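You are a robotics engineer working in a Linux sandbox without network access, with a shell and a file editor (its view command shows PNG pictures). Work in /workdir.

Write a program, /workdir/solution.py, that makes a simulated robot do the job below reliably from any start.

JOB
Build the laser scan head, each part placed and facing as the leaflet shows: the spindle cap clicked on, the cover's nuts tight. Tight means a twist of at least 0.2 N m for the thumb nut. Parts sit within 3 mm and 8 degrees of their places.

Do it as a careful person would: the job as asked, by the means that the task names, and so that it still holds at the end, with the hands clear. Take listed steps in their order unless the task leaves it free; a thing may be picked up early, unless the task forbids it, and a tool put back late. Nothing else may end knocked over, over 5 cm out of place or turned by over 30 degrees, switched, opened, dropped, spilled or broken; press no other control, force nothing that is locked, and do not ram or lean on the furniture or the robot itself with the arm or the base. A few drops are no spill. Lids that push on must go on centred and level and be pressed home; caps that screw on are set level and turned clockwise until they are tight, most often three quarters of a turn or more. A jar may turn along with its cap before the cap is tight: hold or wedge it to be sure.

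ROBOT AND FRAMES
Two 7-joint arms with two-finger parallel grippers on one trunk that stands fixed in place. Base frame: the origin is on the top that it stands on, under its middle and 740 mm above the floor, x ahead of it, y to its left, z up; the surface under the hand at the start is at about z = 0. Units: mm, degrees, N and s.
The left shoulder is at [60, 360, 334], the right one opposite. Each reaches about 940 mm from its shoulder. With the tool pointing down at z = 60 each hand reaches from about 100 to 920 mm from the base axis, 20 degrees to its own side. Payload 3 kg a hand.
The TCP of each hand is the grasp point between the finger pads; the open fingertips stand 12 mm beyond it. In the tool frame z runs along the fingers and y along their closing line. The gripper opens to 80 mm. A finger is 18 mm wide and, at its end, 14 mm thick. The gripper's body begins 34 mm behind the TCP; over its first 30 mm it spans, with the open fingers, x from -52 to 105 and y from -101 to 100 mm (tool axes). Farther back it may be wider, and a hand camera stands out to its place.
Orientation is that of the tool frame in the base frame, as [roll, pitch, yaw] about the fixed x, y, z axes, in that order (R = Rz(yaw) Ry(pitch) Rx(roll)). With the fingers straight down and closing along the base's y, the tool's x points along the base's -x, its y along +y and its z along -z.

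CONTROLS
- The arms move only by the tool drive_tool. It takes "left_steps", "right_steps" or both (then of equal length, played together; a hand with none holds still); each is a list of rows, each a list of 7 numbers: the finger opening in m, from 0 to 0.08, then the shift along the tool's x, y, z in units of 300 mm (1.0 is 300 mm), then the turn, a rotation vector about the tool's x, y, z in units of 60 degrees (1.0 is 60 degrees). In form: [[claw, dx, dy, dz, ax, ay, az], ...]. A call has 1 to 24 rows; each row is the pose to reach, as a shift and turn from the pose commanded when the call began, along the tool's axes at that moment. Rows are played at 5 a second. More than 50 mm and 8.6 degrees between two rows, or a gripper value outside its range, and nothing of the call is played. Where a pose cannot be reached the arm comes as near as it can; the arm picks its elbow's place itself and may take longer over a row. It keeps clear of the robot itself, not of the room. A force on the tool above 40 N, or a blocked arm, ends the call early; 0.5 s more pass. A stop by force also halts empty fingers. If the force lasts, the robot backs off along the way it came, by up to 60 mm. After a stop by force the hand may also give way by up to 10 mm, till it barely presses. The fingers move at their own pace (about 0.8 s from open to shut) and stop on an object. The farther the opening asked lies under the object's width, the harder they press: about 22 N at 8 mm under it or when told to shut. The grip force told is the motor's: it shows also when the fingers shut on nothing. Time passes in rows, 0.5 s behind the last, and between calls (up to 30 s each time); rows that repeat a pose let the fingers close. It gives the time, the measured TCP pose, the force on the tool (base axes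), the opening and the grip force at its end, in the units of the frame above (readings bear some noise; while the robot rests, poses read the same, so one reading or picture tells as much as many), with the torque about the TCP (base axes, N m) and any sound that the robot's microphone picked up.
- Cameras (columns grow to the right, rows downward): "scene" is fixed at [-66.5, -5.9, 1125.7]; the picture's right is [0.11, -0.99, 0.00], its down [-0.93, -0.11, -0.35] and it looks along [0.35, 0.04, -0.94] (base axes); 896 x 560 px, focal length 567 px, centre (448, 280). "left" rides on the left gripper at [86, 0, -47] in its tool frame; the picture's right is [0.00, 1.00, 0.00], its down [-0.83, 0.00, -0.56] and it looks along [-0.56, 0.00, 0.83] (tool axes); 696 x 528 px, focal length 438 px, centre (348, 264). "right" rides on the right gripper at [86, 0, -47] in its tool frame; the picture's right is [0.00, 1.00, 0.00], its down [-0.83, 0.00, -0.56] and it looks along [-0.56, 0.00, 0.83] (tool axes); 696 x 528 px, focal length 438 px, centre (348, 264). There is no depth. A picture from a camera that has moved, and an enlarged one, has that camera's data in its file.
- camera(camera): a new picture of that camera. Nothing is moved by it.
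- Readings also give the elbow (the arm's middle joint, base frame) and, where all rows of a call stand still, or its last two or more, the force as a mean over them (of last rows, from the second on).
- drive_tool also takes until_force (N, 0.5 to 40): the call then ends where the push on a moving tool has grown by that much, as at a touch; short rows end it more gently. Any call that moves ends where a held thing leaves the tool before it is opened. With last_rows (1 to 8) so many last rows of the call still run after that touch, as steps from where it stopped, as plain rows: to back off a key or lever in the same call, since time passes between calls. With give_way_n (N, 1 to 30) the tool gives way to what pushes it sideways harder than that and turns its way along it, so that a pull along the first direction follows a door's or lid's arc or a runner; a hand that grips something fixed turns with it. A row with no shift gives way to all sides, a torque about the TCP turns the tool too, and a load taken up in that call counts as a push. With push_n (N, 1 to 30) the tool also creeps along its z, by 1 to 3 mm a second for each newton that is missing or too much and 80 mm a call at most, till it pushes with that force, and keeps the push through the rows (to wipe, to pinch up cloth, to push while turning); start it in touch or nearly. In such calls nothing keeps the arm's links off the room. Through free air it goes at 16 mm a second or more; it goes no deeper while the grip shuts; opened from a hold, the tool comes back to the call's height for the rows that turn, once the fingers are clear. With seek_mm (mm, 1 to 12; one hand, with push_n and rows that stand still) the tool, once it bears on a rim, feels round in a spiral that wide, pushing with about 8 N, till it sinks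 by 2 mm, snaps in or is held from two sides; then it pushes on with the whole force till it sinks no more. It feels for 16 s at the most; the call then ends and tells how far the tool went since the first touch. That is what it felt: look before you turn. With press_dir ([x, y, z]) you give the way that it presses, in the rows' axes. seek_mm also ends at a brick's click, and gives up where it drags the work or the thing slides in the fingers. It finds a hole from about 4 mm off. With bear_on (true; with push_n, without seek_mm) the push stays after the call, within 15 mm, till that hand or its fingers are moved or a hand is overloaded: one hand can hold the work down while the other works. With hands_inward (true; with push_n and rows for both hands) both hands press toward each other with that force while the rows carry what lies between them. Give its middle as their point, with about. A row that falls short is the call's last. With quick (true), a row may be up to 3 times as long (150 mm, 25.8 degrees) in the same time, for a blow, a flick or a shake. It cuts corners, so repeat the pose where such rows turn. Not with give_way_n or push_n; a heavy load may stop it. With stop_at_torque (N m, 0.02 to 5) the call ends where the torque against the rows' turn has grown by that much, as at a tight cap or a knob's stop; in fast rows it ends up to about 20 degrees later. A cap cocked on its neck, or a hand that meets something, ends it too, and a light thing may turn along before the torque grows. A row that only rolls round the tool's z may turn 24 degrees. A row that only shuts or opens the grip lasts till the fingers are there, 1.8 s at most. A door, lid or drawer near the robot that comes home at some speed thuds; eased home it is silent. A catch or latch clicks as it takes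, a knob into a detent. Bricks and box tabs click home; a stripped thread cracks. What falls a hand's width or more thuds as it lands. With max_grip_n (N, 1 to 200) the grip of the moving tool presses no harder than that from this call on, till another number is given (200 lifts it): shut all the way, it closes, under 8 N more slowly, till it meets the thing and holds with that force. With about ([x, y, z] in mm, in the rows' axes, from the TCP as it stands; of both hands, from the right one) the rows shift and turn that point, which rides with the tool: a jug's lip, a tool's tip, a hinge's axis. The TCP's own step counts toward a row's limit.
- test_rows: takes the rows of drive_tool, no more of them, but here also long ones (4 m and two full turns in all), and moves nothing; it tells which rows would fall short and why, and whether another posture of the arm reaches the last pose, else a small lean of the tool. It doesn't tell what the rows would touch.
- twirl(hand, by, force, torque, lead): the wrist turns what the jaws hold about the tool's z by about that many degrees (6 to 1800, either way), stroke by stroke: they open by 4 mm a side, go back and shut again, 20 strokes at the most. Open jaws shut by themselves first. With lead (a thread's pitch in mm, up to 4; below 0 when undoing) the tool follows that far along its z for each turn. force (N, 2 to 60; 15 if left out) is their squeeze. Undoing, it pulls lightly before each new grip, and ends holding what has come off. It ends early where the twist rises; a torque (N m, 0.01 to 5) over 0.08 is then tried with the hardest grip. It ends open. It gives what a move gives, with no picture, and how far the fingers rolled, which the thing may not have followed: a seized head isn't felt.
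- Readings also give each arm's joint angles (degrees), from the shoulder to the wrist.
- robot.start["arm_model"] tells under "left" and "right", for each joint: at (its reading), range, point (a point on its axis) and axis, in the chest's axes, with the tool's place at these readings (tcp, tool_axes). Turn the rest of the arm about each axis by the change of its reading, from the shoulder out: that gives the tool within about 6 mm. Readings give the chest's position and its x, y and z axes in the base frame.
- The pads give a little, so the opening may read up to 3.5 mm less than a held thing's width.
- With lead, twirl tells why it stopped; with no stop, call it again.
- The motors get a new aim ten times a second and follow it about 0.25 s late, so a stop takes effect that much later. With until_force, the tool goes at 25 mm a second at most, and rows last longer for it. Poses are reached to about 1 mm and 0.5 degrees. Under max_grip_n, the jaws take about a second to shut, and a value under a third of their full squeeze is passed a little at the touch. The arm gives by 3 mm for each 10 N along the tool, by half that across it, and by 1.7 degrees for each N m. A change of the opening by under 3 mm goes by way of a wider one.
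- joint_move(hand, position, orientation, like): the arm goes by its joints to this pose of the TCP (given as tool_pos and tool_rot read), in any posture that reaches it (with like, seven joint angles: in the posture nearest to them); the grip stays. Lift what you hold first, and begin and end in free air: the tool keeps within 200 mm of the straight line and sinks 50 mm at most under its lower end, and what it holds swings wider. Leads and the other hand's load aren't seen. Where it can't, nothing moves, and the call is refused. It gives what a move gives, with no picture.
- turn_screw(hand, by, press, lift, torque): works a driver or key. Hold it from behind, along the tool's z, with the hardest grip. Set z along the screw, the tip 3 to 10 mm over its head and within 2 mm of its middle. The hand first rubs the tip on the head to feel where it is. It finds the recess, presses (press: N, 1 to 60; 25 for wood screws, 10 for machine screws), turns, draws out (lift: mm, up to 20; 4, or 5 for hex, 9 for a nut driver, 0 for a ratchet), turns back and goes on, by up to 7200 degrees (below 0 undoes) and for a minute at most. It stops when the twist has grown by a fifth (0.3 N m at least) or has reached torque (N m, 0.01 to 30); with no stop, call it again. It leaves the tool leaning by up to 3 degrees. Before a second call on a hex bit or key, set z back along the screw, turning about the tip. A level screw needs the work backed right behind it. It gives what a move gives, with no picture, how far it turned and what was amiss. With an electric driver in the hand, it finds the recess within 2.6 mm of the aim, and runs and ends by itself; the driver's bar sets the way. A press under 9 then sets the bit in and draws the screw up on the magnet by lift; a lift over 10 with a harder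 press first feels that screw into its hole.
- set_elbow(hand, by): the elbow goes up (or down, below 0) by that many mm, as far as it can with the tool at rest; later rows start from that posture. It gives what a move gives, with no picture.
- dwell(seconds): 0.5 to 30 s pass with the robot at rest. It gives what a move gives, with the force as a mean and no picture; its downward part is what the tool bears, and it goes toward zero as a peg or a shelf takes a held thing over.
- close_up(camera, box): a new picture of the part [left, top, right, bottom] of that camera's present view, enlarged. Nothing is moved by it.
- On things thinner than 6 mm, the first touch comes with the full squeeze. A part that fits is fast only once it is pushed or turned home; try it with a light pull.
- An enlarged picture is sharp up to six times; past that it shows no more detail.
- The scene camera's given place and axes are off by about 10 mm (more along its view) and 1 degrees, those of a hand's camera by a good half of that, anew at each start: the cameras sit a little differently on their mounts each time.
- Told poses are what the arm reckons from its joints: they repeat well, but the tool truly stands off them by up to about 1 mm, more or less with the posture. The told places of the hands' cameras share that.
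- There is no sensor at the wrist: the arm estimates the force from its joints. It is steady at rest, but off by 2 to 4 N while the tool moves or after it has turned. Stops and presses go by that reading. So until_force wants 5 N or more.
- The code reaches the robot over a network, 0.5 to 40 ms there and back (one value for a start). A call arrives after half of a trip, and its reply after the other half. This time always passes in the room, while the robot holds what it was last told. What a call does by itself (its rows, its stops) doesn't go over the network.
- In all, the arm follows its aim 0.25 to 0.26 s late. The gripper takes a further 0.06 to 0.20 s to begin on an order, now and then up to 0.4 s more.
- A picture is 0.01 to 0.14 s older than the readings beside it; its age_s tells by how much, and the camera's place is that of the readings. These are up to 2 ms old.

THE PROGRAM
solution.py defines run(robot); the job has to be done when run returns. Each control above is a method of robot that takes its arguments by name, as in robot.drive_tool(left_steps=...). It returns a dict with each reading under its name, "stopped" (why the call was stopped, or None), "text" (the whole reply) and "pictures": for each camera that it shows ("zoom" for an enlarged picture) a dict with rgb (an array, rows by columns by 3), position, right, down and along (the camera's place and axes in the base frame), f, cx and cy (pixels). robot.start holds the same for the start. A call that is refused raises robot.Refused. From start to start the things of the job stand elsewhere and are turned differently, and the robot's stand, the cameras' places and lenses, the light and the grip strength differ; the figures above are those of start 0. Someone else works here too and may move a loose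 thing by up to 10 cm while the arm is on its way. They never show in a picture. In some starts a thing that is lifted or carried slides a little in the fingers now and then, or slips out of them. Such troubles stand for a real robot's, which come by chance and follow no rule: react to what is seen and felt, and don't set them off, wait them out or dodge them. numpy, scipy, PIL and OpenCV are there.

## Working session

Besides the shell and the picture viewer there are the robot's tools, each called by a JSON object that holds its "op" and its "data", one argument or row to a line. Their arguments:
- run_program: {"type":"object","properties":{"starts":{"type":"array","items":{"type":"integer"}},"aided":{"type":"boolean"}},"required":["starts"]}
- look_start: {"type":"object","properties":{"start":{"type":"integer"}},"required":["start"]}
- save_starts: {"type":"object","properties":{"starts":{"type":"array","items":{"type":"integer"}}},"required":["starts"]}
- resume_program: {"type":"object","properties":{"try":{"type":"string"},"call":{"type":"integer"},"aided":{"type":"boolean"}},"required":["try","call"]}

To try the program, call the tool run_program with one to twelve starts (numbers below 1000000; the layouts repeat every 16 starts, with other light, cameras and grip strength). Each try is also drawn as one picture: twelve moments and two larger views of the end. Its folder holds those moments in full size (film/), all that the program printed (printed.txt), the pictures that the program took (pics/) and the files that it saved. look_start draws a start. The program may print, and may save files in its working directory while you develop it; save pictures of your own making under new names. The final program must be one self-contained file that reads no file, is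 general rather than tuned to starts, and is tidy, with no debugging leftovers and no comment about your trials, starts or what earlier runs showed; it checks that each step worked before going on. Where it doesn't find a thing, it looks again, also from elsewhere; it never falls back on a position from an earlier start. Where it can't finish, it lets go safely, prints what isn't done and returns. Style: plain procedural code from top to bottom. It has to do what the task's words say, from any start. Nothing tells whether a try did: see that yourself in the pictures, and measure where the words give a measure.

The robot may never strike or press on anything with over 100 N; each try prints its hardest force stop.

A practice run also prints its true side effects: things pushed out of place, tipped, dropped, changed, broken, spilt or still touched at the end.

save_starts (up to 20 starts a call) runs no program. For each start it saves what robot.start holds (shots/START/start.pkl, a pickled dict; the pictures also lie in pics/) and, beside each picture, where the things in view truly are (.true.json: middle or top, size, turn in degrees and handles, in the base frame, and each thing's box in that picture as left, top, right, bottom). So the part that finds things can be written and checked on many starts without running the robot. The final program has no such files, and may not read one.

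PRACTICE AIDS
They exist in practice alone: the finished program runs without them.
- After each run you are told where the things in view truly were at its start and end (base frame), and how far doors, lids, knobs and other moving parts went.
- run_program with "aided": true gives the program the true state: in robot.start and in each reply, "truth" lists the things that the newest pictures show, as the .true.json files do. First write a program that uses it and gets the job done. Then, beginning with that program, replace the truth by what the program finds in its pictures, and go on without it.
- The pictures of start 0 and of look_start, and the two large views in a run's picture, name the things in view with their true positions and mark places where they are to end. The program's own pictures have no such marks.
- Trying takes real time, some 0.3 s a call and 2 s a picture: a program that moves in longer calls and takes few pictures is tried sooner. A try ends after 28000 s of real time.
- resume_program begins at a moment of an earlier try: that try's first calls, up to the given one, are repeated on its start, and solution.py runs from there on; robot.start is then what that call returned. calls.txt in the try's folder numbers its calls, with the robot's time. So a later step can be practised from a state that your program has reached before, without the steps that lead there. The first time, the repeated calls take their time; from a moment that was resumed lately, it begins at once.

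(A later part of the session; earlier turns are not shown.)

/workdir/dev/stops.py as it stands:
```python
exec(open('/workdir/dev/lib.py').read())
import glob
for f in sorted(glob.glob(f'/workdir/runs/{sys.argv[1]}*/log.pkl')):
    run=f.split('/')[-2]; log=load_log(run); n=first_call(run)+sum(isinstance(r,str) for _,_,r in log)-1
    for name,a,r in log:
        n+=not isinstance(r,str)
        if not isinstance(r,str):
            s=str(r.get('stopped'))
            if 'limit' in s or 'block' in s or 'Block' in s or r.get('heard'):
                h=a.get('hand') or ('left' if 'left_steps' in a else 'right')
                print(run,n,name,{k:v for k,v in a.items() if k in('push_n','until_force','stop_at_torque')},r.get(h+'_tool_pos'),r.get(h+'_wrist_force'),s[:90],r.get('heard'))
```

{"op": "run_program", "data": {
  "starts": [96,97,98,99,100,101,102,103,106],
  "aided": false
}}

```text
start 96: the program ran to its end; ended at 885 s after 567 calls; force stops 0; side effects: none; picture: runs/031_start96/film.png
truly, at the start (base frame, mm): scan head chassis middle [218.0, -58.0, 36.0], turned 170.0 degrees; laser module middle [358.0, 304.0, 21.0], turned 80.0 degrees; collimator lens middle [252.0, 109.0, 21.0], turned -53.0 degrees; slit plate middle [145.0, 120.0, 21.0], turned -14.0 degrees; beam shaper middle [237.0, 336.0, 18.0], turned -7.0 degrees; corner mirror middle [177.0, 185.0, 20.0], turned 56.0 degrees; scan lens middle [460.0, 202.0, 18.0], turned 111.0 degrees; sloped mirror middle [373.0, 456.0, 18.0], turned 40.0 degrees; beam sensor middle [420.0, 268.0, 16.0], turned 110.0 degrees; polygon mirror middle [507.0, 273.0, 7.0], turned 36.0 degrees; clear cover middle [284.0, -386.0, 12.0], turned 60.0 degrees; spindle cap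 middle [294.0, 384.0, 8.0], turned -99.0 degrees; thumb nut middle [500.0, -366.0, 9.0], turned 112.0 degrees; thumb nut middle [471.0, -201.0, 9.0], turned -38.0 degrees; leaflet middle [631.0, -68.0, 133.0], turned -96.0 degrees
truly, at the end (base frame, mm): scan head chassis middle [217.0, -59.0, 36.0], turned 171.0 degrees; laser module middle [291.0, -122.0, 35.0], turned 171.0 degrees; collimator lens middle [241.0, -114.0, 35.0], turned -9.0 degrees; slit plate middle [203.0, -107.0, 35.0], turned -9.0 degrees; beam shaper middle [165.0, -101.0, 32.0], turned -10.0 degrees; corner mirror middle [120.0, -94.0, 34.0], turned 171.0 degrees; scan lens middle [211.0, -22.0, 32.0], turned 171.0 degrees; sloped mirror middle [264.0, -31.0, 32.0], turned 171.0 degrees; beam sensor middle [315.0, -24.0, 30.0], turned 171.0 degrees; polygon mirror middle [144.0, -11.0, 39.0], turned -69.0 degrees; clear cover middle [217.0, -59.0, 74.0], turned -9.0 degrees; spindle cap middle [144.0, -11.0, 54.0], turned -114.0 degrees; thumb nut middle [91.0, -38.0, 75.0], turned 124.0 degrees; thumb nut middle [343.0, -80.0, 75.0], turned 72.0 degrees
The scan head is built.
cpu 124 calls 568 MB 377

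start 97: the program ran to its end; ended at 809 s after 539 calls; force stops 0; side effects: none; picture: runs/031_start97/film.png
truly, at the start (base frame, mm): scan head chassis middle [337.0, -59.0, 36.0], turned -92.0 degrees; laser module middle [375.0, 430.0, 21.0], turned 151.0 degrees; collimator lens middle [291.0, 120.0, 21.0], turned -94.0 degrees; slit plate middle [481.0, 152.0, 21.0], turned 104.0 degrees; beam shaper middle [419.0, 260.0, 18.0], turned -70.0 degrees; corner mirror middle [478.0, 217.0, 20.0], turned -84.0 degrees; scan lens middle [274.0, 313.0, 18.0], turned 157.0 degrees; sloped mirror middle [100.0, 25.0, 18.0], turned 69.0 degrees; beam sensor middle [136.0, 257.0, 16.0], turned 101.0 degrees; polygon mirror middle [485.0, -42.0, 7.0], turned -85.0 degrees; clear cover middle [295.0, -398.0, 12.0], turned -93.0 degrees; spindle cap middle [106.0, 94.0, 8.0], turned -28.0 degrees; thumb nut middle [566.0, -271.0, 9.0], turned 141.0 degrees; thumb nut middle [576.0, -378.0, 9.0], turned 13.0 degrees; leaflet middle [656.0, 46.0, 133.0], turned -86.0 degrees
truly, at the end (base frame, mm): scan head chassis middle [336.0, -59.0, 36.0], turned -93.0 degrees; laser module middle [389.0, 21.0, 35.0], turned -93.0 degrees; collimator lens middle [387.0, -30.0, 35.0], turned -93.0 degrees; slit plate middle [385.0, -68.0, 35.0], turned 87.0 degrees; beam shaper middle [384.0, -106.0, 32.0], turned -93.0 degrees; corner mirror middle [382.0, -152.0, 34.0], turned -93.0 degrees; scan lens middle [300.0, -69.0, 32.0], turned 87.0 degrees; sloped mirror middle [302.0, -16.0, 32.0], turned -93.0 degrees; beam sensor middle [290.0, 34.0, 30.0], turned -93.0 degrees; polygon mirror middle [296.0, -138.0, 39.0], turned -93.0 degrees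; clear cover middle [336.0, -59.0, 74.0], turned -93.0 degrees; spindle cap middle [296.0, -138.0, 54.0], turned -140.0 degrees; thumb nut middle [342.0, 69.0, 75.0], turned 7.0 degrees; thumb nut middle [330.0, -187.0, 75.0], turned -167.0 degrees
The scan head is built.
cpu 120 calls 540 MB 387

start 98: the program ran to its end; ended at 1298 s after 859 calls; force stops 0; side effects: none; picture: runs/031_start98/film.png
truly, at the start (base frame, mm): scan head chassis middle [275.0, -46.0, 36.0], turned 8.0 degrees; laser module middle [341.0, 438.0, 21.0], turned -67.0 degrees; collimator lens middle [471.0, 5.0, 21.0], turned -27.0 degrees; slit plate middle [329.0, 109.0, 21.0], turned 87.0 degrees; beam shaper middle [119.0, 93.0, 18.0], turned -57.0 degrees; corner mirror middle [547.0, 259.0, 20.0], turned -137.0 degrees; scan lens middle [436.0, 240.0, 18.0], turned -159.0 degrees; sloped mirror middle [247.0, 127.0, 18.0], turned -156.0 degrees; beam sensor middle [69.0, 142.0, 16.0], turned 85.0 degrees; polygon mirror middle [401.0, 161.0, 7.0], turned -15.0 degrees; clear cover middle [297.0, -364.0, 12.0], turned 151.0 degrees; spindle cap middle [186.0, 188.0, 8.0], turned 152.0 degrees; thumb nut middle [591.0, -367.0, 9.0], turned -6.0 degrees; thumb nut middle [538.0, -358.0, 9.0], turned 77.0 degrees; leaflet middle [622.0, -97.0, 133.0], turned -88.0 degrees
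truly, at the end (base frame, mm): scan head chassis middle [275.0, -46.0, 36.0], turned 8.0 degrees; laser module middle [186.0, -8.0, 35.0], turned 8.0 degrees; collimator lens middle [236.0, -1.0, 35.0], turned 8.0 degrees; slit plate middle [274.0, 5.0, 35.0], turned 8.0 degrees; beam shaper middle [312.0, 10.0, 32.0], turned -172.0 degrees; corner mirror middle [357.0, 16.0, 34.0], turned 8.0 degrees; scan lens middle [292.0, -80.0, 32.0], turned -172.0 degrees; sloped mirror middle [238.0, -87.0, 32.0], turned 8.0 degrees; beam sensor middle [192.0, -108.0, 30.0], turned 8.0 degrees; polygon mirror middle [360.0, -70.0, 39.0], turned -52.0 degrees; clear cover middle [275.0, -46.0, 74.0], turned -172.0 degrees; spindle cap middle [359.0, -70.0, 55.0], turned 132.0 degrees; thumb nut middle [148.0, -63.0, 75.0], turned -120.0 degrees; thumb nut middle [402.0, -28.0, 75.0], turned -36.0 degrees
The scan head is built.
cpu 237 calls 860 MB 333

start 99: the program ran to its end; ended at 810 s after 560 calls; force stops 0; side effects: none; picture: runs/031_start99/film.png
truly, at the start (base frame, mm): scan head chassis middle [321.0, -63.0, 36.0], turned -87.0 degrees; laser module middle [445.0, 326.0, 21.0], turned -20.0 degrees; collimator lens middle [454.0, 68.0, 21.0], turned 150.0 degrees; slit plate middle [132.0, 221.0, 21.0], turned 25.0 degrees; beam shaper middle [150.0, -8.0, 18.0], turned -106.0 degrees; corner mirror middle [188.0, 77.0, 20.0], turned 103.0 degrees; scan lens middle [389.0, 399.0, 18.0], turned 144.0 degrees; sloped mirror middle [321.0, 200.0, 18.0], turned -99.0 degrees; beam sensor middle [300.0, 151.0, 16.0], turned -172.0 degrees; polygon mirror middle [499.0, 155.0, 7.0], turned 144.0 degrees; clear cover middle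 [339.0, -427.0, 12.0], turned -94.0 degrees; spindle cap middle [129.0, 85.0, 8.0], turned -35.0 degrees; thumb nut middle [171.0, -84.0, 9.0], turned 37.0 degrees; thumb nut middle [212.0, -263.0, 9.0], turned -82.0 degrees; leaflet middle [622.0, -124.0, 133.0], turned -93.0 degrees
truly, at the end (base frame, mm): scan head chassis middle [321.0, -59.0, 36.0], turned -87.0 degrees; laser module middle [366.0, 27.0, 35.0], turned -87.0 degrees; collimator lens middle [369.0, -24.0, 35.0], turned -87.0 degrees; slit plate middle [371.0, -62.0, 35.0], turned -87.0 degrees; beam shaper middle [373.0, -101.0, 32.0], turned 93.0 degrees; corner mirror middle [375.0, -147.0, 34.0], turned -87.0 degrees; scan lens middle [286.0, -74.0, 32.0], turned 93.0 degrees; sloped mirror middle [282.0, -20.0, 32.0], turned -87.0 degrees; beam sensor middle [265.0, 28.0, 30.0], turned -86.0 degrees; polygon mirror middle [289.0, -142.0, 39.0], turned 153.0 degrees; clear cover middle [320.0, -60.0, 74.0], turned -87.0 degrees; spindle cap middle [289.0, -141.0, 54.0], turned -79.0 degrees; thumb nut middle [328.0, -187.0, 75.0], turned -119.0 degrees; thumb nut middle [313.0, 68.0, 75.0], turned 132.0 degrees
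The scan head is built.
cpu 122 calls 561 MB 388

start 100: the program ran to its end; ended at 709 s after 460 calls; force stops 0; side effects: none; picture: runs/031_start100/film.png
truly, at the start (base frame, mm): scan head chassis middle [283.0, -34.0, 36.0], turned 77.0 degrees; laser module middle [471.0, 71.0, 21.0], turned 135.0 degrees; collimator lens middle [443.0, 216.0, 21.0], turned 22.0 degrees; slit plate middle [504.0, 174.0, 21.0], turned 71.0 degrees; beam shaper middle [502.0, -34.0, 18.0], turned 39.0 degrees; corner mirror middle [245.0, 229.0, 20.0], turned -102.0 degrees; scan lens middle [368.0, 254.0, 18.0], turned 75.0 degrees; sloped mirror middle [227.0, 331.0, 18.0], turned 174.0 degrees; beam sensor middle [186.0, 170.0, 16.0], turned -163.0 degrees; polygon mirror middle [485.0, -130.0, 7.0], turned 174.0 degrees; clear cover middle [340.0, -485.0, 12.0], turned -177.0 degrees; spindle cap middle [539.0, 341.0, 8.0], turned -99.0 degrees; thumb nut middle [365.0, -308.0, 9.0], turned -4.0 degrees; thumb nut middle [420.0, -267.0, 9.0], turned -143.0 degrees; leaflet middle [655.0, -44.0, 133.0], turned -86.0 degrees
truly, at the end (base frame, mm): scan head chassis middle [283.0, -34.0, 36.0], turned 77.0 degrees; laser module middle [215.0, -104.0, 35.0], turned 77.0 degrees; collimator lens middle [227.0, -54.0, 35.0], turned -103.0 degrees; slit plate middle [236.0, -17.0, 35.0], turned 77.0 degrees; beam shaper middle [245.0, 20.0, 32.0], turned 77.0 degrees; corner mirror middle [255.0, 65.0, 34.0], turned 77.0 degrees; scan lens middle [320.0, -31.0, 32.0], turned 77.0 degrees; sloped mirror middle [308.0, -84.0, 32.0], turned 77.0 degrees; beam sensor middle [311.0, -134.0, 30.0], turned 77.0 degrees; polygon mirror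 middle [336.0, 35.0, 39.0], turned 137.0 degrees; clear cover middle [282.0, -34.0, 74.0], turned -103.0 degrees; spindle cap middle [337.0, 35.0, 55.0], turned 179.0 degrees; thumb nut middle [253.0, -159.0, 75.0], turned 128.0 degrees; thumb nut middle [312.0, 90.0, 75.0], turned 65.0 degrees
The scan head is built.
cpu 90 calls 461 MB 333

start 101: the program ran to its end; ended at 841 s after 553 calls; force stops 0; side effects: none; picture: runs/031_start101/film.png
truly, at the start (base frame, mm): scan head chassis middle [263.0, 24.0, 36.0], turned 141.0 degrees; laser module middle [542.0, 318.0, 21.0], turned -33.0 degrees; collimator lens middle [420.0, 376.0, 21.0], turned 77.0 degrees; slit plate middle [261.0, 349.0, 21.0], turned 176.0 degrees; beam shaper middle [356.0, 391.0, 18.0], turned -112.0 degrees; corner mirror middle [175.0, 508.0, 20.0], turned -126.0 degrees; scan lens middle [342.0, 257.0, 18.0], turned 73.0 degrees; sloped mirror middle [265.0, 227.0, 18.0], turned -37.0 degrees; beam sensor middle [476.0, 431.0, 16.0], turned 117.0 degrees; polygon mirror middle [444.0, 299.0, 7.0], turned -13.0 degrees; clear cover middle [243.0, -339.0, 12.0], turned -107.0 degrees; spindle cap middle [212.0, 230.0, 8.0], turned 153.0 degrees; thumb nut middle [494.0, -264.0, 9.0], turned -88.0 degrees; thumb nut middle [509.0, -29.0, 9.0], turned 110.0 degrees; leaflet middle [657.0, -22.0, 133.0], turned -90.0 degrees
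truly, at the end (base frame, mm): scan head chassis middle [263.0, 24.0, 36.0], turned 141.0 degrees; laser module middle [297.0, -67.0, 35.0], turned 141.0 degrees; collimator lens middle [258.0, -35.0, 35.0], turned -39.0 degrees; slit plate middle [228.0, -11.0, 35.0], turned 141.0 degrees; beam shaper middle [198.0, 13.0, 32.0], turned 141.0 degrees; corner mirror middle [161.0, 41.0, 34.0], turned 141.0 degrees; scan lens middle [276.0, 60.0, 32.0], turned 141.0 degrees; sloped mirror middle [319.0, 26.0, 32.0], turned 141.0 degrees; beam sensor middle [366.0, 6.0, 30.0], turned 141.0 degrees; polygon mirror middle [223.0, 102.0, 39.0], turned 21.0 degrees; clear cover middle [264.0, 24.0, 74.0], turned 141.0 degrees; spindle cap middle [223.0, 102.0, 54.0], turned 159.0 degrees; thumb nut middle [163.0, 104.0, 75.0], turned 156.0 degrees; thumb nut middle [363.0, -56.0, 75.0], turned -122.0 degrees
The scan head is built.
cpu 121 calls 554 MB 411

start 102: the program ran to its end; ended at 1098 s after 760 calls; force stops 1, the hardest at 40 N; side effects: none; picture: runs/031_start102/film.png
truly, at the start (base frame, mm): scan head chassis middle [228.0, 10.0, 36.0], turned 0.0 degrees; laser module middle [105.0, 248.0, 21.0], turned 23.0 degrees; collimator lens middle [455.0, 88.0, 21.0], turned -122.0 degrees; slit plate middle [159.0, 179.0, 21.0], turned 154.0 degrees; beam shaper middle [229.0, 319.0, 18.0], turned 169.0 degrees; corner mirror middle [311.0, 176.0, 20.0], turned 67.0 degrees; scan lens middle [509.0, 30.0, 18.0], turned 23.0 degrees; sloped mirror middle [446.0, 167.0, 18.0], turned 0.0 degrees; beam sensor middle [364.0, 197.0, 16.0], turned -43.0 degrees; polygon mirror middle [375.0, 263.0, 7.0], turned -165.0 degrees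; clear cover middle [316.0, -384.0, 12.0], turned -115.0 degrees; spindle cap middle [208.0, 201.0, 8.0], turned 26.0 degrees; thumb nut middle [527.0, -120.0, 9.0], turned -33.0 degrees; thumb nut middle [486.0, -351.0, 9.0], turned 74.0 degrees; leaflet middle [662.0, -77.0, 133.0], turned -89.0 degrees; small circuit board middle [382.0, 748.0, 16.0], turned 90.0 degrees
truly, at the end (base frame, mm): scan head chassis middle [226.0, 12.0, 36.0], turned -1.0 degrees; laser module middle [144.0, 64.0, 35.0], turned -1.0 degrees; collimator lens middle [196.0, 62.0, 35.0], turned 179.0 degrees; slit plate middle [233.0, 61.0, 35.0], turned 178.0 degrees; beam shaper middle [271.0, 61.0, 32.0], turned 179.0 degrees; corner mirror middle [317.0, 60.0, 34.0], turned -1.0 degrees; scan lens middle [237.0, -25.0, 32.0], turned -1.0 degrees; sloped mirror middle [183.0, -24.0, 32.0], turned -1.0 degrees; beam sensor middle [134.0, -36.0, 30.0], turned -1.0 degrees; polygon mirror middle [306.0, -26.0, 39.0], turned 119.0 degrees; clear cover middle [226.0, 12.0, 74.0], turned 179.0 degrees; spindle cap middle [305.0, -26.0, 54.0], turned -13.0 degrees; thumb nut middle [98.0, 14.0, 75.0], turned -35.0 degrees; thumb nut middle [354.0, 9.0, 75.0], turned -58.0 degrees
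The scan head is built.
cpu 210 calls 761 MB 377

start 103: the program ran to its end; ended at 756 s after 505 calls; force stops 0; side effects: none; picture: runs/031_start103/film.png
truly, at the start (base frame, mm): scan head chassis middle [240.0, -13.0, 36.0], turned 8.0 degrees; laser module middle [381.0, 241.0, 21.0], turned 118.0 degrees; collimator lens middle [439.0, 260.0, 21.0], turned -36.0 degrees; slit plate middle [281.0, 256.0, 21.0], turned -13.0 degrees; beam shaper middle [461.0, -38.0, 18.0], turned -56.0 degrees; corner mirror middle [183.0, 254.0, 20.0], turned 59.0 degrees; scan lens middle [426.0, 35.0, 18.0], turned -14.0 degrees; sloped mirror middle [453.0, 118.0, 18.0], turned -172.0 degrees; beam sensor middle [391.0, 139.0, 16.0], turned 62.0 degrees; polygon mirror middle [491.0, -114.0, 7.0], turned -161.0 degrees; clear cover middle [291.0, -389.0, 12.0], turned -51.0 degrees; spindle cap middle [286.0, 142.0, 8.0], turned -164.0 degrees; thumb nut middle [493.0, -375.0, 9.0], turned -116.0 degrees; thumb nut middle [269.0, -189.0, 9.0], turned -125.0 degrees; leaflet middle [671.0, -14.0, 133.0], turned -90.0 degrees
truly, at the end (base frame, mm): scan head chassis middle [240.0, -13.0, 36.0], turned 8.0 degrees; laser module middle [152.0, 26.0, 35.0], turned 8.0 degrees; collimator lens middle [202.0, 32.0, 35.0], turned 7.0 degrees; slit plate middle [240.0, 38.0, 35.0], turned 8.0 degrees; beam shaper middle [277.0, 43.0, 32.0], turned 8.0 degrees; corner mirror middle [322.0, 49.0, 34.0], turned 8.0 degrees; scan lens middle [257.0, -47.0, 32.0], turned 8.0 degrees; sloped mirror middle [204.0, -54.0, 32.0], turned 7.0 degrees; beam sensor middle [157.0, -75.0, 30.0], turned 8.0 degrees; polygon mirror middle [324.0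, -38.0, 39.0], turned -172.0 degrees; clear cover middle [241.0, -13.0, 74.0], turned 8.0 degrees; spindle cap middle [324.0, -38.0, 54.0], turned 169.0 degrees; thumb nut middle [367.0, 4.0, 75.0], turned 43.0 degrees; thumb nut middle [113.0, -30.0, 75.0], turned 35.0 degrees
The scan head is built.
cpu 109 calls 506 MB 343

start 106: the program ran to its end; ended at 720 s after 467 calls; force stops 0; side effects: none; picture: runs/031_start106/film.png
truly, at the start (base frame, mm): scan head chassis middle [236.0, -74.0, 36.0], turned 0.0 degrees; laser module middle [355.0, 231.0, 21.0], turned -127.0 degrees; collimator lens middle [424.0, -10.0, 21.0], turned -17.0 degrees; slit plate middle [258.0, 76.0, 21.0], turned -109.0 degrees; beam shaper middle [399.0, 368.0, 18.0], turned -5.0 degrees; corner mirror middle [450.0, 176.0, 20.0], turned -44.0 degrees; scan lens middle [272.0, 161.0, 18.0], turned -79.0 degrees; sloped mirror middle [478.0, 270.0, 18.0], turned 92.0 degrees; beam sensor middle [364.0, 155.0, 16.0], turned 145.0 degrees; polygon mirror middle [157.0, 250.0, 7.0], turned 22.0 degrees; clear cover middle [317.0, -293.0, 12.0], turned -5.0 degrees; spindle cap middle [530.0, 157.0, 8.0], turned 171.0 degrees; thumb nut middle [515.0, -330.0, 9.0], turned 68.0 degrees; thumb nut middle [521.0, -182.0, 9.0], turned 115.0 degrees; leaflet middle [664.0, 31.0, 133.0], turned -90.0 degrees
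truly, at the end (base frame, mm): scan head chassis middle [235.0, -74.0, 36.0], turned 0.0 degrees; laser module middle [153.0, -23.0, 35.0], turned 0.0 degrees; collimator lens middle [204.0, -24.0, 35.0], turned 0.0 degrees; slit plate middle [241.0, -23.0, 35.0], turned 179.0 degrees; beam shaper middle [279.0, -24.0, 32.0], turned 0.0 degrees; corner mirror middle [325.0, -24.0, 34.0], turned 0.0 degrees; scan lens middle [247.0, -110.0, 32.0], turned 180.0 degrees; sloped mirror middle [193.0, -109.0, 32.0], turned 0.0 degrees; beam sensor middle [144.0, -123.0, 30.0], turned -1.0 degrees; polygon mirror middle [315.0, -110.0, 39.0], turned 120.0 degrees; clear cover middle [236.0, -74.0, 74.0], turned 0.0 degrees; spindle cap middle [315.0, -110.0, 54.0], turned 101.0 degrees; thumb nut middle [363.0, -75.0, 75.0], turned -119.0 degrees; thumb nut middle [107.0, -73.0, 75.0], turned -175.0 degrees
The scan head is built.
cpu 81 calls 468 MB 333
```

```bash
cd /workdir; python dev/odd.py 031 | cut -c1-170; python dev/stops.py 031 | cut -c1-200
```

```text
== 031_start100
  strokes -70 [('1968', '135', 'S'), ('1988', '14', 'S'), ('2008', '15', 'S'), ('2028', '15', 'S')]
  strokes -70 [('1972', '140', 'N'), ('1992', '7', 'S'), ('2012', '10', 'S'), ('2032', '16', 'S')]
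== 031_start101
 [44] mount left [ -5.28 1.13 -13.34 -0.22 0.32 -0.04 -0.58 -5.4 0.11 -0.03 0.06 1.16] worst 3.87
laser mo [111] SLID 0.59 0.92
laser mo [111] hold 0.92 [-2.99 1.32 -0.54] [ 0.13 -0.02 0.41] at [294.82 -68.98 104.66] yaw 141.3 tilt 0.1
collimat [153] chassis 0.84 [-2.06 -0.6 0.16] [-0.09 -0.01 -0.03]
beam sen [258] find again beam sensor -433 0.0 at [475.41 427.9 0.57] yaw 117.4 tilt 0.0
beam sen [294] chassis anew [(0.68, [2.1, 0.1]), (0.68, [2.1, 0.1])]
beam sen [294] leads beam sensor [(1132, [528.0, 346.0]), (60, [574.0, 176.0]), (-118, [417.0, -16.0])]
beam sen [314] lies False beam sensor 1002 0.74 [0. 0. 1.] at [526.62 345.97 1.77] yaw 114.7 tilt 0.1
clear co [413] chassis 0.52 [ 1.02 1.1 -0.17] [-0.1 -0.03 0.19]
clear co [413] SLID 0.35 0.83
clear co [413] hold 0.83 [ 1.2 1.31 11.85] [-0.04 0.14 0.05] at [260.78 24.4 95.08] yaw -38.7 tilt 0.3
clear co [415] chassis 0.73 [ 2.16 -0.05 0.6 ] [ 0.2 0.06 -0.07]
thumb nu [436] chassis 0.72 [-3.84 -1.44 -0.16] [-0.1 0.18 -0.02]
  strokes -70 [('1951', '116', 'S'), ('1984', '33', 'S'), ('2004', '2', 'S'), ('2024', '2', 'S')]
thumb nu [500] chassis 0.81 [2.24 0.31 0.52] [ 0.11 -0.11 0.12]
  strokes -24 [('1907', '79', 'S'), ('1927', '0', 'S'), ('1947', '9', 'S'), ('1967', '5', 'S')]
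== 031_start102
laser mo [90] ASKEW 19.1
laser mo [91] LOST laser module 0.0 stopped in row 2 (left hand): the held thing left the tool; the commanded pose is now the measured one None
laser mo [126] chassis anew [(0.64, [0.4, 0.2]), (0.64, [0.4, 0.2])]
laser mo [126] leads laser module [(-357, [195.0, 177.0]), (-394, [373.0, 238.0]), (-519, [371.0, 32.0])]
laser mo [148] lies False laser module 2745 0.81 [-0. -1. -0.01] at [208.84 95.4 35.16] yaw -178.5 tilt 90.3
laser mo [168] PLAN laser module ('laser module', 'left', 'turn', 9.5, 60.6, 126, [76.0, 13.0, -4.0, 137.0, -10.0, 65.0, -190.0])
laser mo [212] lies False laser module 3496 0.83 [ 0. -0. 1.] at [341.02 415.42 0.21] yaw 90.2 tilt 0.2
  strokes -85 [('1962', '36', 'S'), ('1993', '31', 'S'), ('2020', '27', 'S'), ('2050', '30', 'S')]
thumb nu [652] chassis 0.23 [-0.17 0.48 1.38] [ 0.03 0.18 -0.75]
thumb nu [687] chassis anew [(0.69, [3.7, 1.0]), (0.69, [3.7, 1.0])]
thumb nu [687] leads thumb nut 2 [(197, [59.0, -18.0]), (61, [603.0, 141.0]), (32, [60.0, 6.0])]
thumb nu [707] lies False thumb nut 2 -156 0.07 [0.82 0.22 0.54] at [ 61.4 -21.01 7.82] yaw -57.6 tilt 57.5
== 031_start103
corner m [83] find again corner mirror -642 0.04 at [179.4 255.62 0.66] yaw 57.6 tilt 0.0
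corner m [117] chassis anew [(0.64, [1.2, 0.2]), (0.65, [1.2, 0.2])]
corner m [117] leads corner mirror [(1237, [188.0, 202.0]), (-99, [382.0, 42.0]), (-102, [393.0, -43.0])]
corner m [129] lies False corner mirror 1810 0.89 [-0. -0.01 1. ] at [189.29 203.07 -0.45] yaw 61.0 tilt 0.4
spindle  [248] SLID 0.66 0.82
spindle  [248] hold 0.82 [-1.01 0.03 2.53] [ 0.11 -0.35 0.03] at [324.77 -37.16 133.68] yaw -36.8 tilt 0.2
  strokes -70 [('2021', '47', 'S'), ('2041', '8', 'S'), ('2061', '11', 'S'), ('2081', '13', 'S')]
  strokes -65 [('1955', '66', 'S'), ('1976', '21', 'S'), ('2000', '24', 'S'), ('2024', '25', 'S')]
== 031_start106
  strokes -95 [('1964', '141', 'N'), ('1995', '31', 'S'), ('2015', '1', 'S'), ('2035', '1', 'S')]
  strokes -65 [('1973', '64', 'S'), ('1994', '21', 'S'), ('2018', '24', 'S'), ('2046', '28', 'S')]
== 031_start96
laser mo [65] find again laser module -2306 0.0 at [357.28 299.61 -0.18] yaw 80.2 tilt 0.0
laser mo [99] chassis anew [(0.61, [0.9, 0.1]), (0.61, [0.9, 0.1])]
laser mo [99] leads laser module [(1510, [426.0, 357.0]), (-286, [183.0, 119.0]), (-476, [358.0, -93.0])]
laser mo [121] lies False laser module 3258 0.69 [-0. -0. 1.] at [426.3 357.27 0.39] yaw 80.4 tilt 0.1
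thumb nu [400] MOVED 0.63 0.73 (np.float64(0.42019994934245586), np.float64(0.15290357485786926))
  strokes -35 [('2009', '40', 'S'), ('2029', '0', 'S'), ('2049', '0', 'S'), ('2069', '0', 'S')]
  strokes -45 [('2178', '140', 'N'), ('2198', '4', 'S'), ('2218', '2', 'S'), ('2238', '5', 'S')]
== 031_start97
  strokes -70 [('1969', '140', 'N'), ('1989', '13', 'S'), ('2011', '22', 'S'), ('2035', '24', 'S')]
thumb nu [417] find again thumb nut 2 -751 0.0 at [ 565.43 -271.09 1.21] yaw -16.5 tilt 0.0
thumb nu [451] chassis anew [(0.77, [0.6, 0.1]), (0.76, [0.6, 0.1])]
thumb nu [451] leads thumb nut 2 [(1366, [573.0, -324.0]), (30, [71.0, 25.0]), (-14, [581.0, 260.0])]
thumb nu [472] lies False thumb nut 2 913 0.68 [0. 0.01 1. ] at [ 572.64 -323.19 0.11] yaw -97.3 tilt 0.4
  strokes -70 [('1969', '140', 'N'), ('1994', '25', 'S'), ('2014', '9', 'S'), ('2034', '9', 'S')]
== 031_start98
spindle  [221] find again spindle cap -487 0.0 at [186.77 187.63 -0.01] yaw 0.3 tilt 0.0
spindle  [256] chassis anew [(0.7, [1.0, 0.1]), (0.69, [1.0, 0.1])]
spindle  [256] leads spindle cap [(1026, [157.0, 127.0]), (27, [258.0, 89.0]), (-25, [444.0, 206.0])]
spindle  [265] lies False spindle cap 1025 0.87 [ 0. -0. 1.] at [156.24 125.76 0.34] yaw 56.3 tilt 0.2
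spindle  [266] REFUSED pick None
spindle  [267] REFUSED pick None
spindle  [268] REFUSED pick None
spindle  [326] chassis anew [(0.62, [0.2, 0.2]), (0.62, [0.2, 0.2])]
spindle  [326] leads spindle cap [(1144, [156.0, 126.0]), (23, [269.0, 97.0]), (-46, [410.0, -113.0])]
spindle  [336] lies False spindle cap 1025 0.89 [ 0. -0. 1.] at [155.4 125.25 0.16] yaw -33.6 tilt 0.1
spindle  [393] chassis anew [(0.65, [0.1, 0.2]), (0.65, [0.1, 0.2])]
spindle  [393] leads spindle cap [(858, [156.0, 126.0]), (-40, [269.0, 96.0]), (-62, [137.0, -138.0])]
spindle  [403] lies False spindle cap 1035 0.89 [-0. -0. 1.] at [155.7 124.72 0.24] yaw 56.0 tilt 0.2
spindle  [460] chassis anew [(0.72, [0.4, 0.1]), (0.72, [0.4, 0.1])]
spindle  [460] leads spindle cap [(1063, [155.0, 125.0]), (34, [258.0, 98.0]), (-16, [444.0, 206.0])]
spindle  [469] lies False spindle cap 1009 0.89 [0. 0. 1.] at [155.51 124.12 0.09] yaw -92.2 tilt 0.2
spindle  [526] chassis anew [(0.64, [0.4, 0.3]), (0.64, [0.4, 0.3])]
spindle  [526] leads spindle cap [(1184, [156.0, 124.0]), (21, [269.0, 97.0]), (-46, [410.0, -113.0])]
spindle  [536] lies False spindle cap 995 0.91 [-0. 0. 1.] at [156.03 123.31 0.2 ] yaw 178.0 tilt 0.3
spindle  [563] click 25 None [ 0.43 -1.84 -6.32] [-9.2, 5.4, 24.7] None
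spindle  [566] click 30 None [ 1.43 -1.94 -6.72] [-4.9, 7.1, 30.3] None
  strokes -70 [('2042', '40', 'S'), ('2062', '0', 'S'), ('2082', '0', 'S'), ('2102', '1', 'S')]
  strokes -9 [('1895', '69', 'S'), ('1923', '28', 'S'), ('1943', '6', 'S'), ('1970', '26', 'S')]
== 031_start99
sloped m [284] find again sloped mirror -623 0.04 at [320.36 202.73 1.05] yaw -101.1 tilt 0.0
sloped m [319] chassis anew [(0.64, [0.6, 0.1]), (0.64, [0.7, 0.2])]
sloped m [319] leads sloped mirror [(2042, [296.0, 269.0]), (2005, [296.0, 269.0]), (-118, [405.0, 35.0])]
sloped m [341] lies False sloped mirror 2423 0.76 [-0.01 0. 1. ] at [295.01 269.58 0.94] yaw -103.8 tilt 0.4
  strokes 1 [('1868', '43', 'S'), ('1888', '1', 'S'), ('1908', '1', 'S'), ('1928', '1', 'S')]
thumb nu [555] chassis 0.77 [-2.98 -0.79 -0.07] [-0.12 0.03 0.06]
  strokes -70 [('1967', '140', 'N'), ('1987', '5', 'S'), ('2007', '8', 'S'), ('2027', '9', 'S')]
031_start100 228 drive_tool {} [336.8, 35.4, 62.7] [-0.2, 0.8, -0.3] None snap
031_start101 246 drive_tool {'push_n': 25} [224.5, 101.9, 73.2] [-4.4, -9.8, 25.8] None snap
031_start102 354 drive_tool {'until_force': 10} [308.2, -25.9, 61.3] [-2.5, -1.7, -2.6] stopped in row 8 (right hand): the force on the tool changed by as much as was asked; the  snap
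031_start102 587 drive_tool {} [98.7, 10.8, 82.0] [-2.5, 1.1, 0.7] stopped in row 1 (left hand): the force on the tool passed its limit at 40 N (the readings None
031_start103 257 drive_tool {'push_n': 25} [323.8, -37.9, 73.2] [-5.2, -7.5, 26.1] None snap
031_start106 216 drive_tool {'push_n': 25} [315.2, -109.2, 72.7] [-4.6, 9.4, 25.4] None snap
031_start96 293 drive_tool {'until_force': 10} [145.0, -8.9, 62.0] [-2.1, 1.7, -0.4] stopped in row 8 (right hand): the force on the tool changed by as much as was asked; the  snap
031_start97 206 drive_tool {'until_force': 10} [297.4, -136.7, 61.8] [-0.4, 0.3, -0.7] stopped in row 8 (right hand): the force on the tool changed by as much as was asked; the  snap
031_start98 567 drive_tool {} [358.0, -67.4, 78.7] [1.0, 1.3, 0.3] None snap
031_start99 253 drive_tool {'until_force': 10} [289.2, -144.4, 62.5] [0.1, -0.6, -0.9] stopped in row 8 (right hand): the force on the tool changed by as much as was asked; the  snap
```

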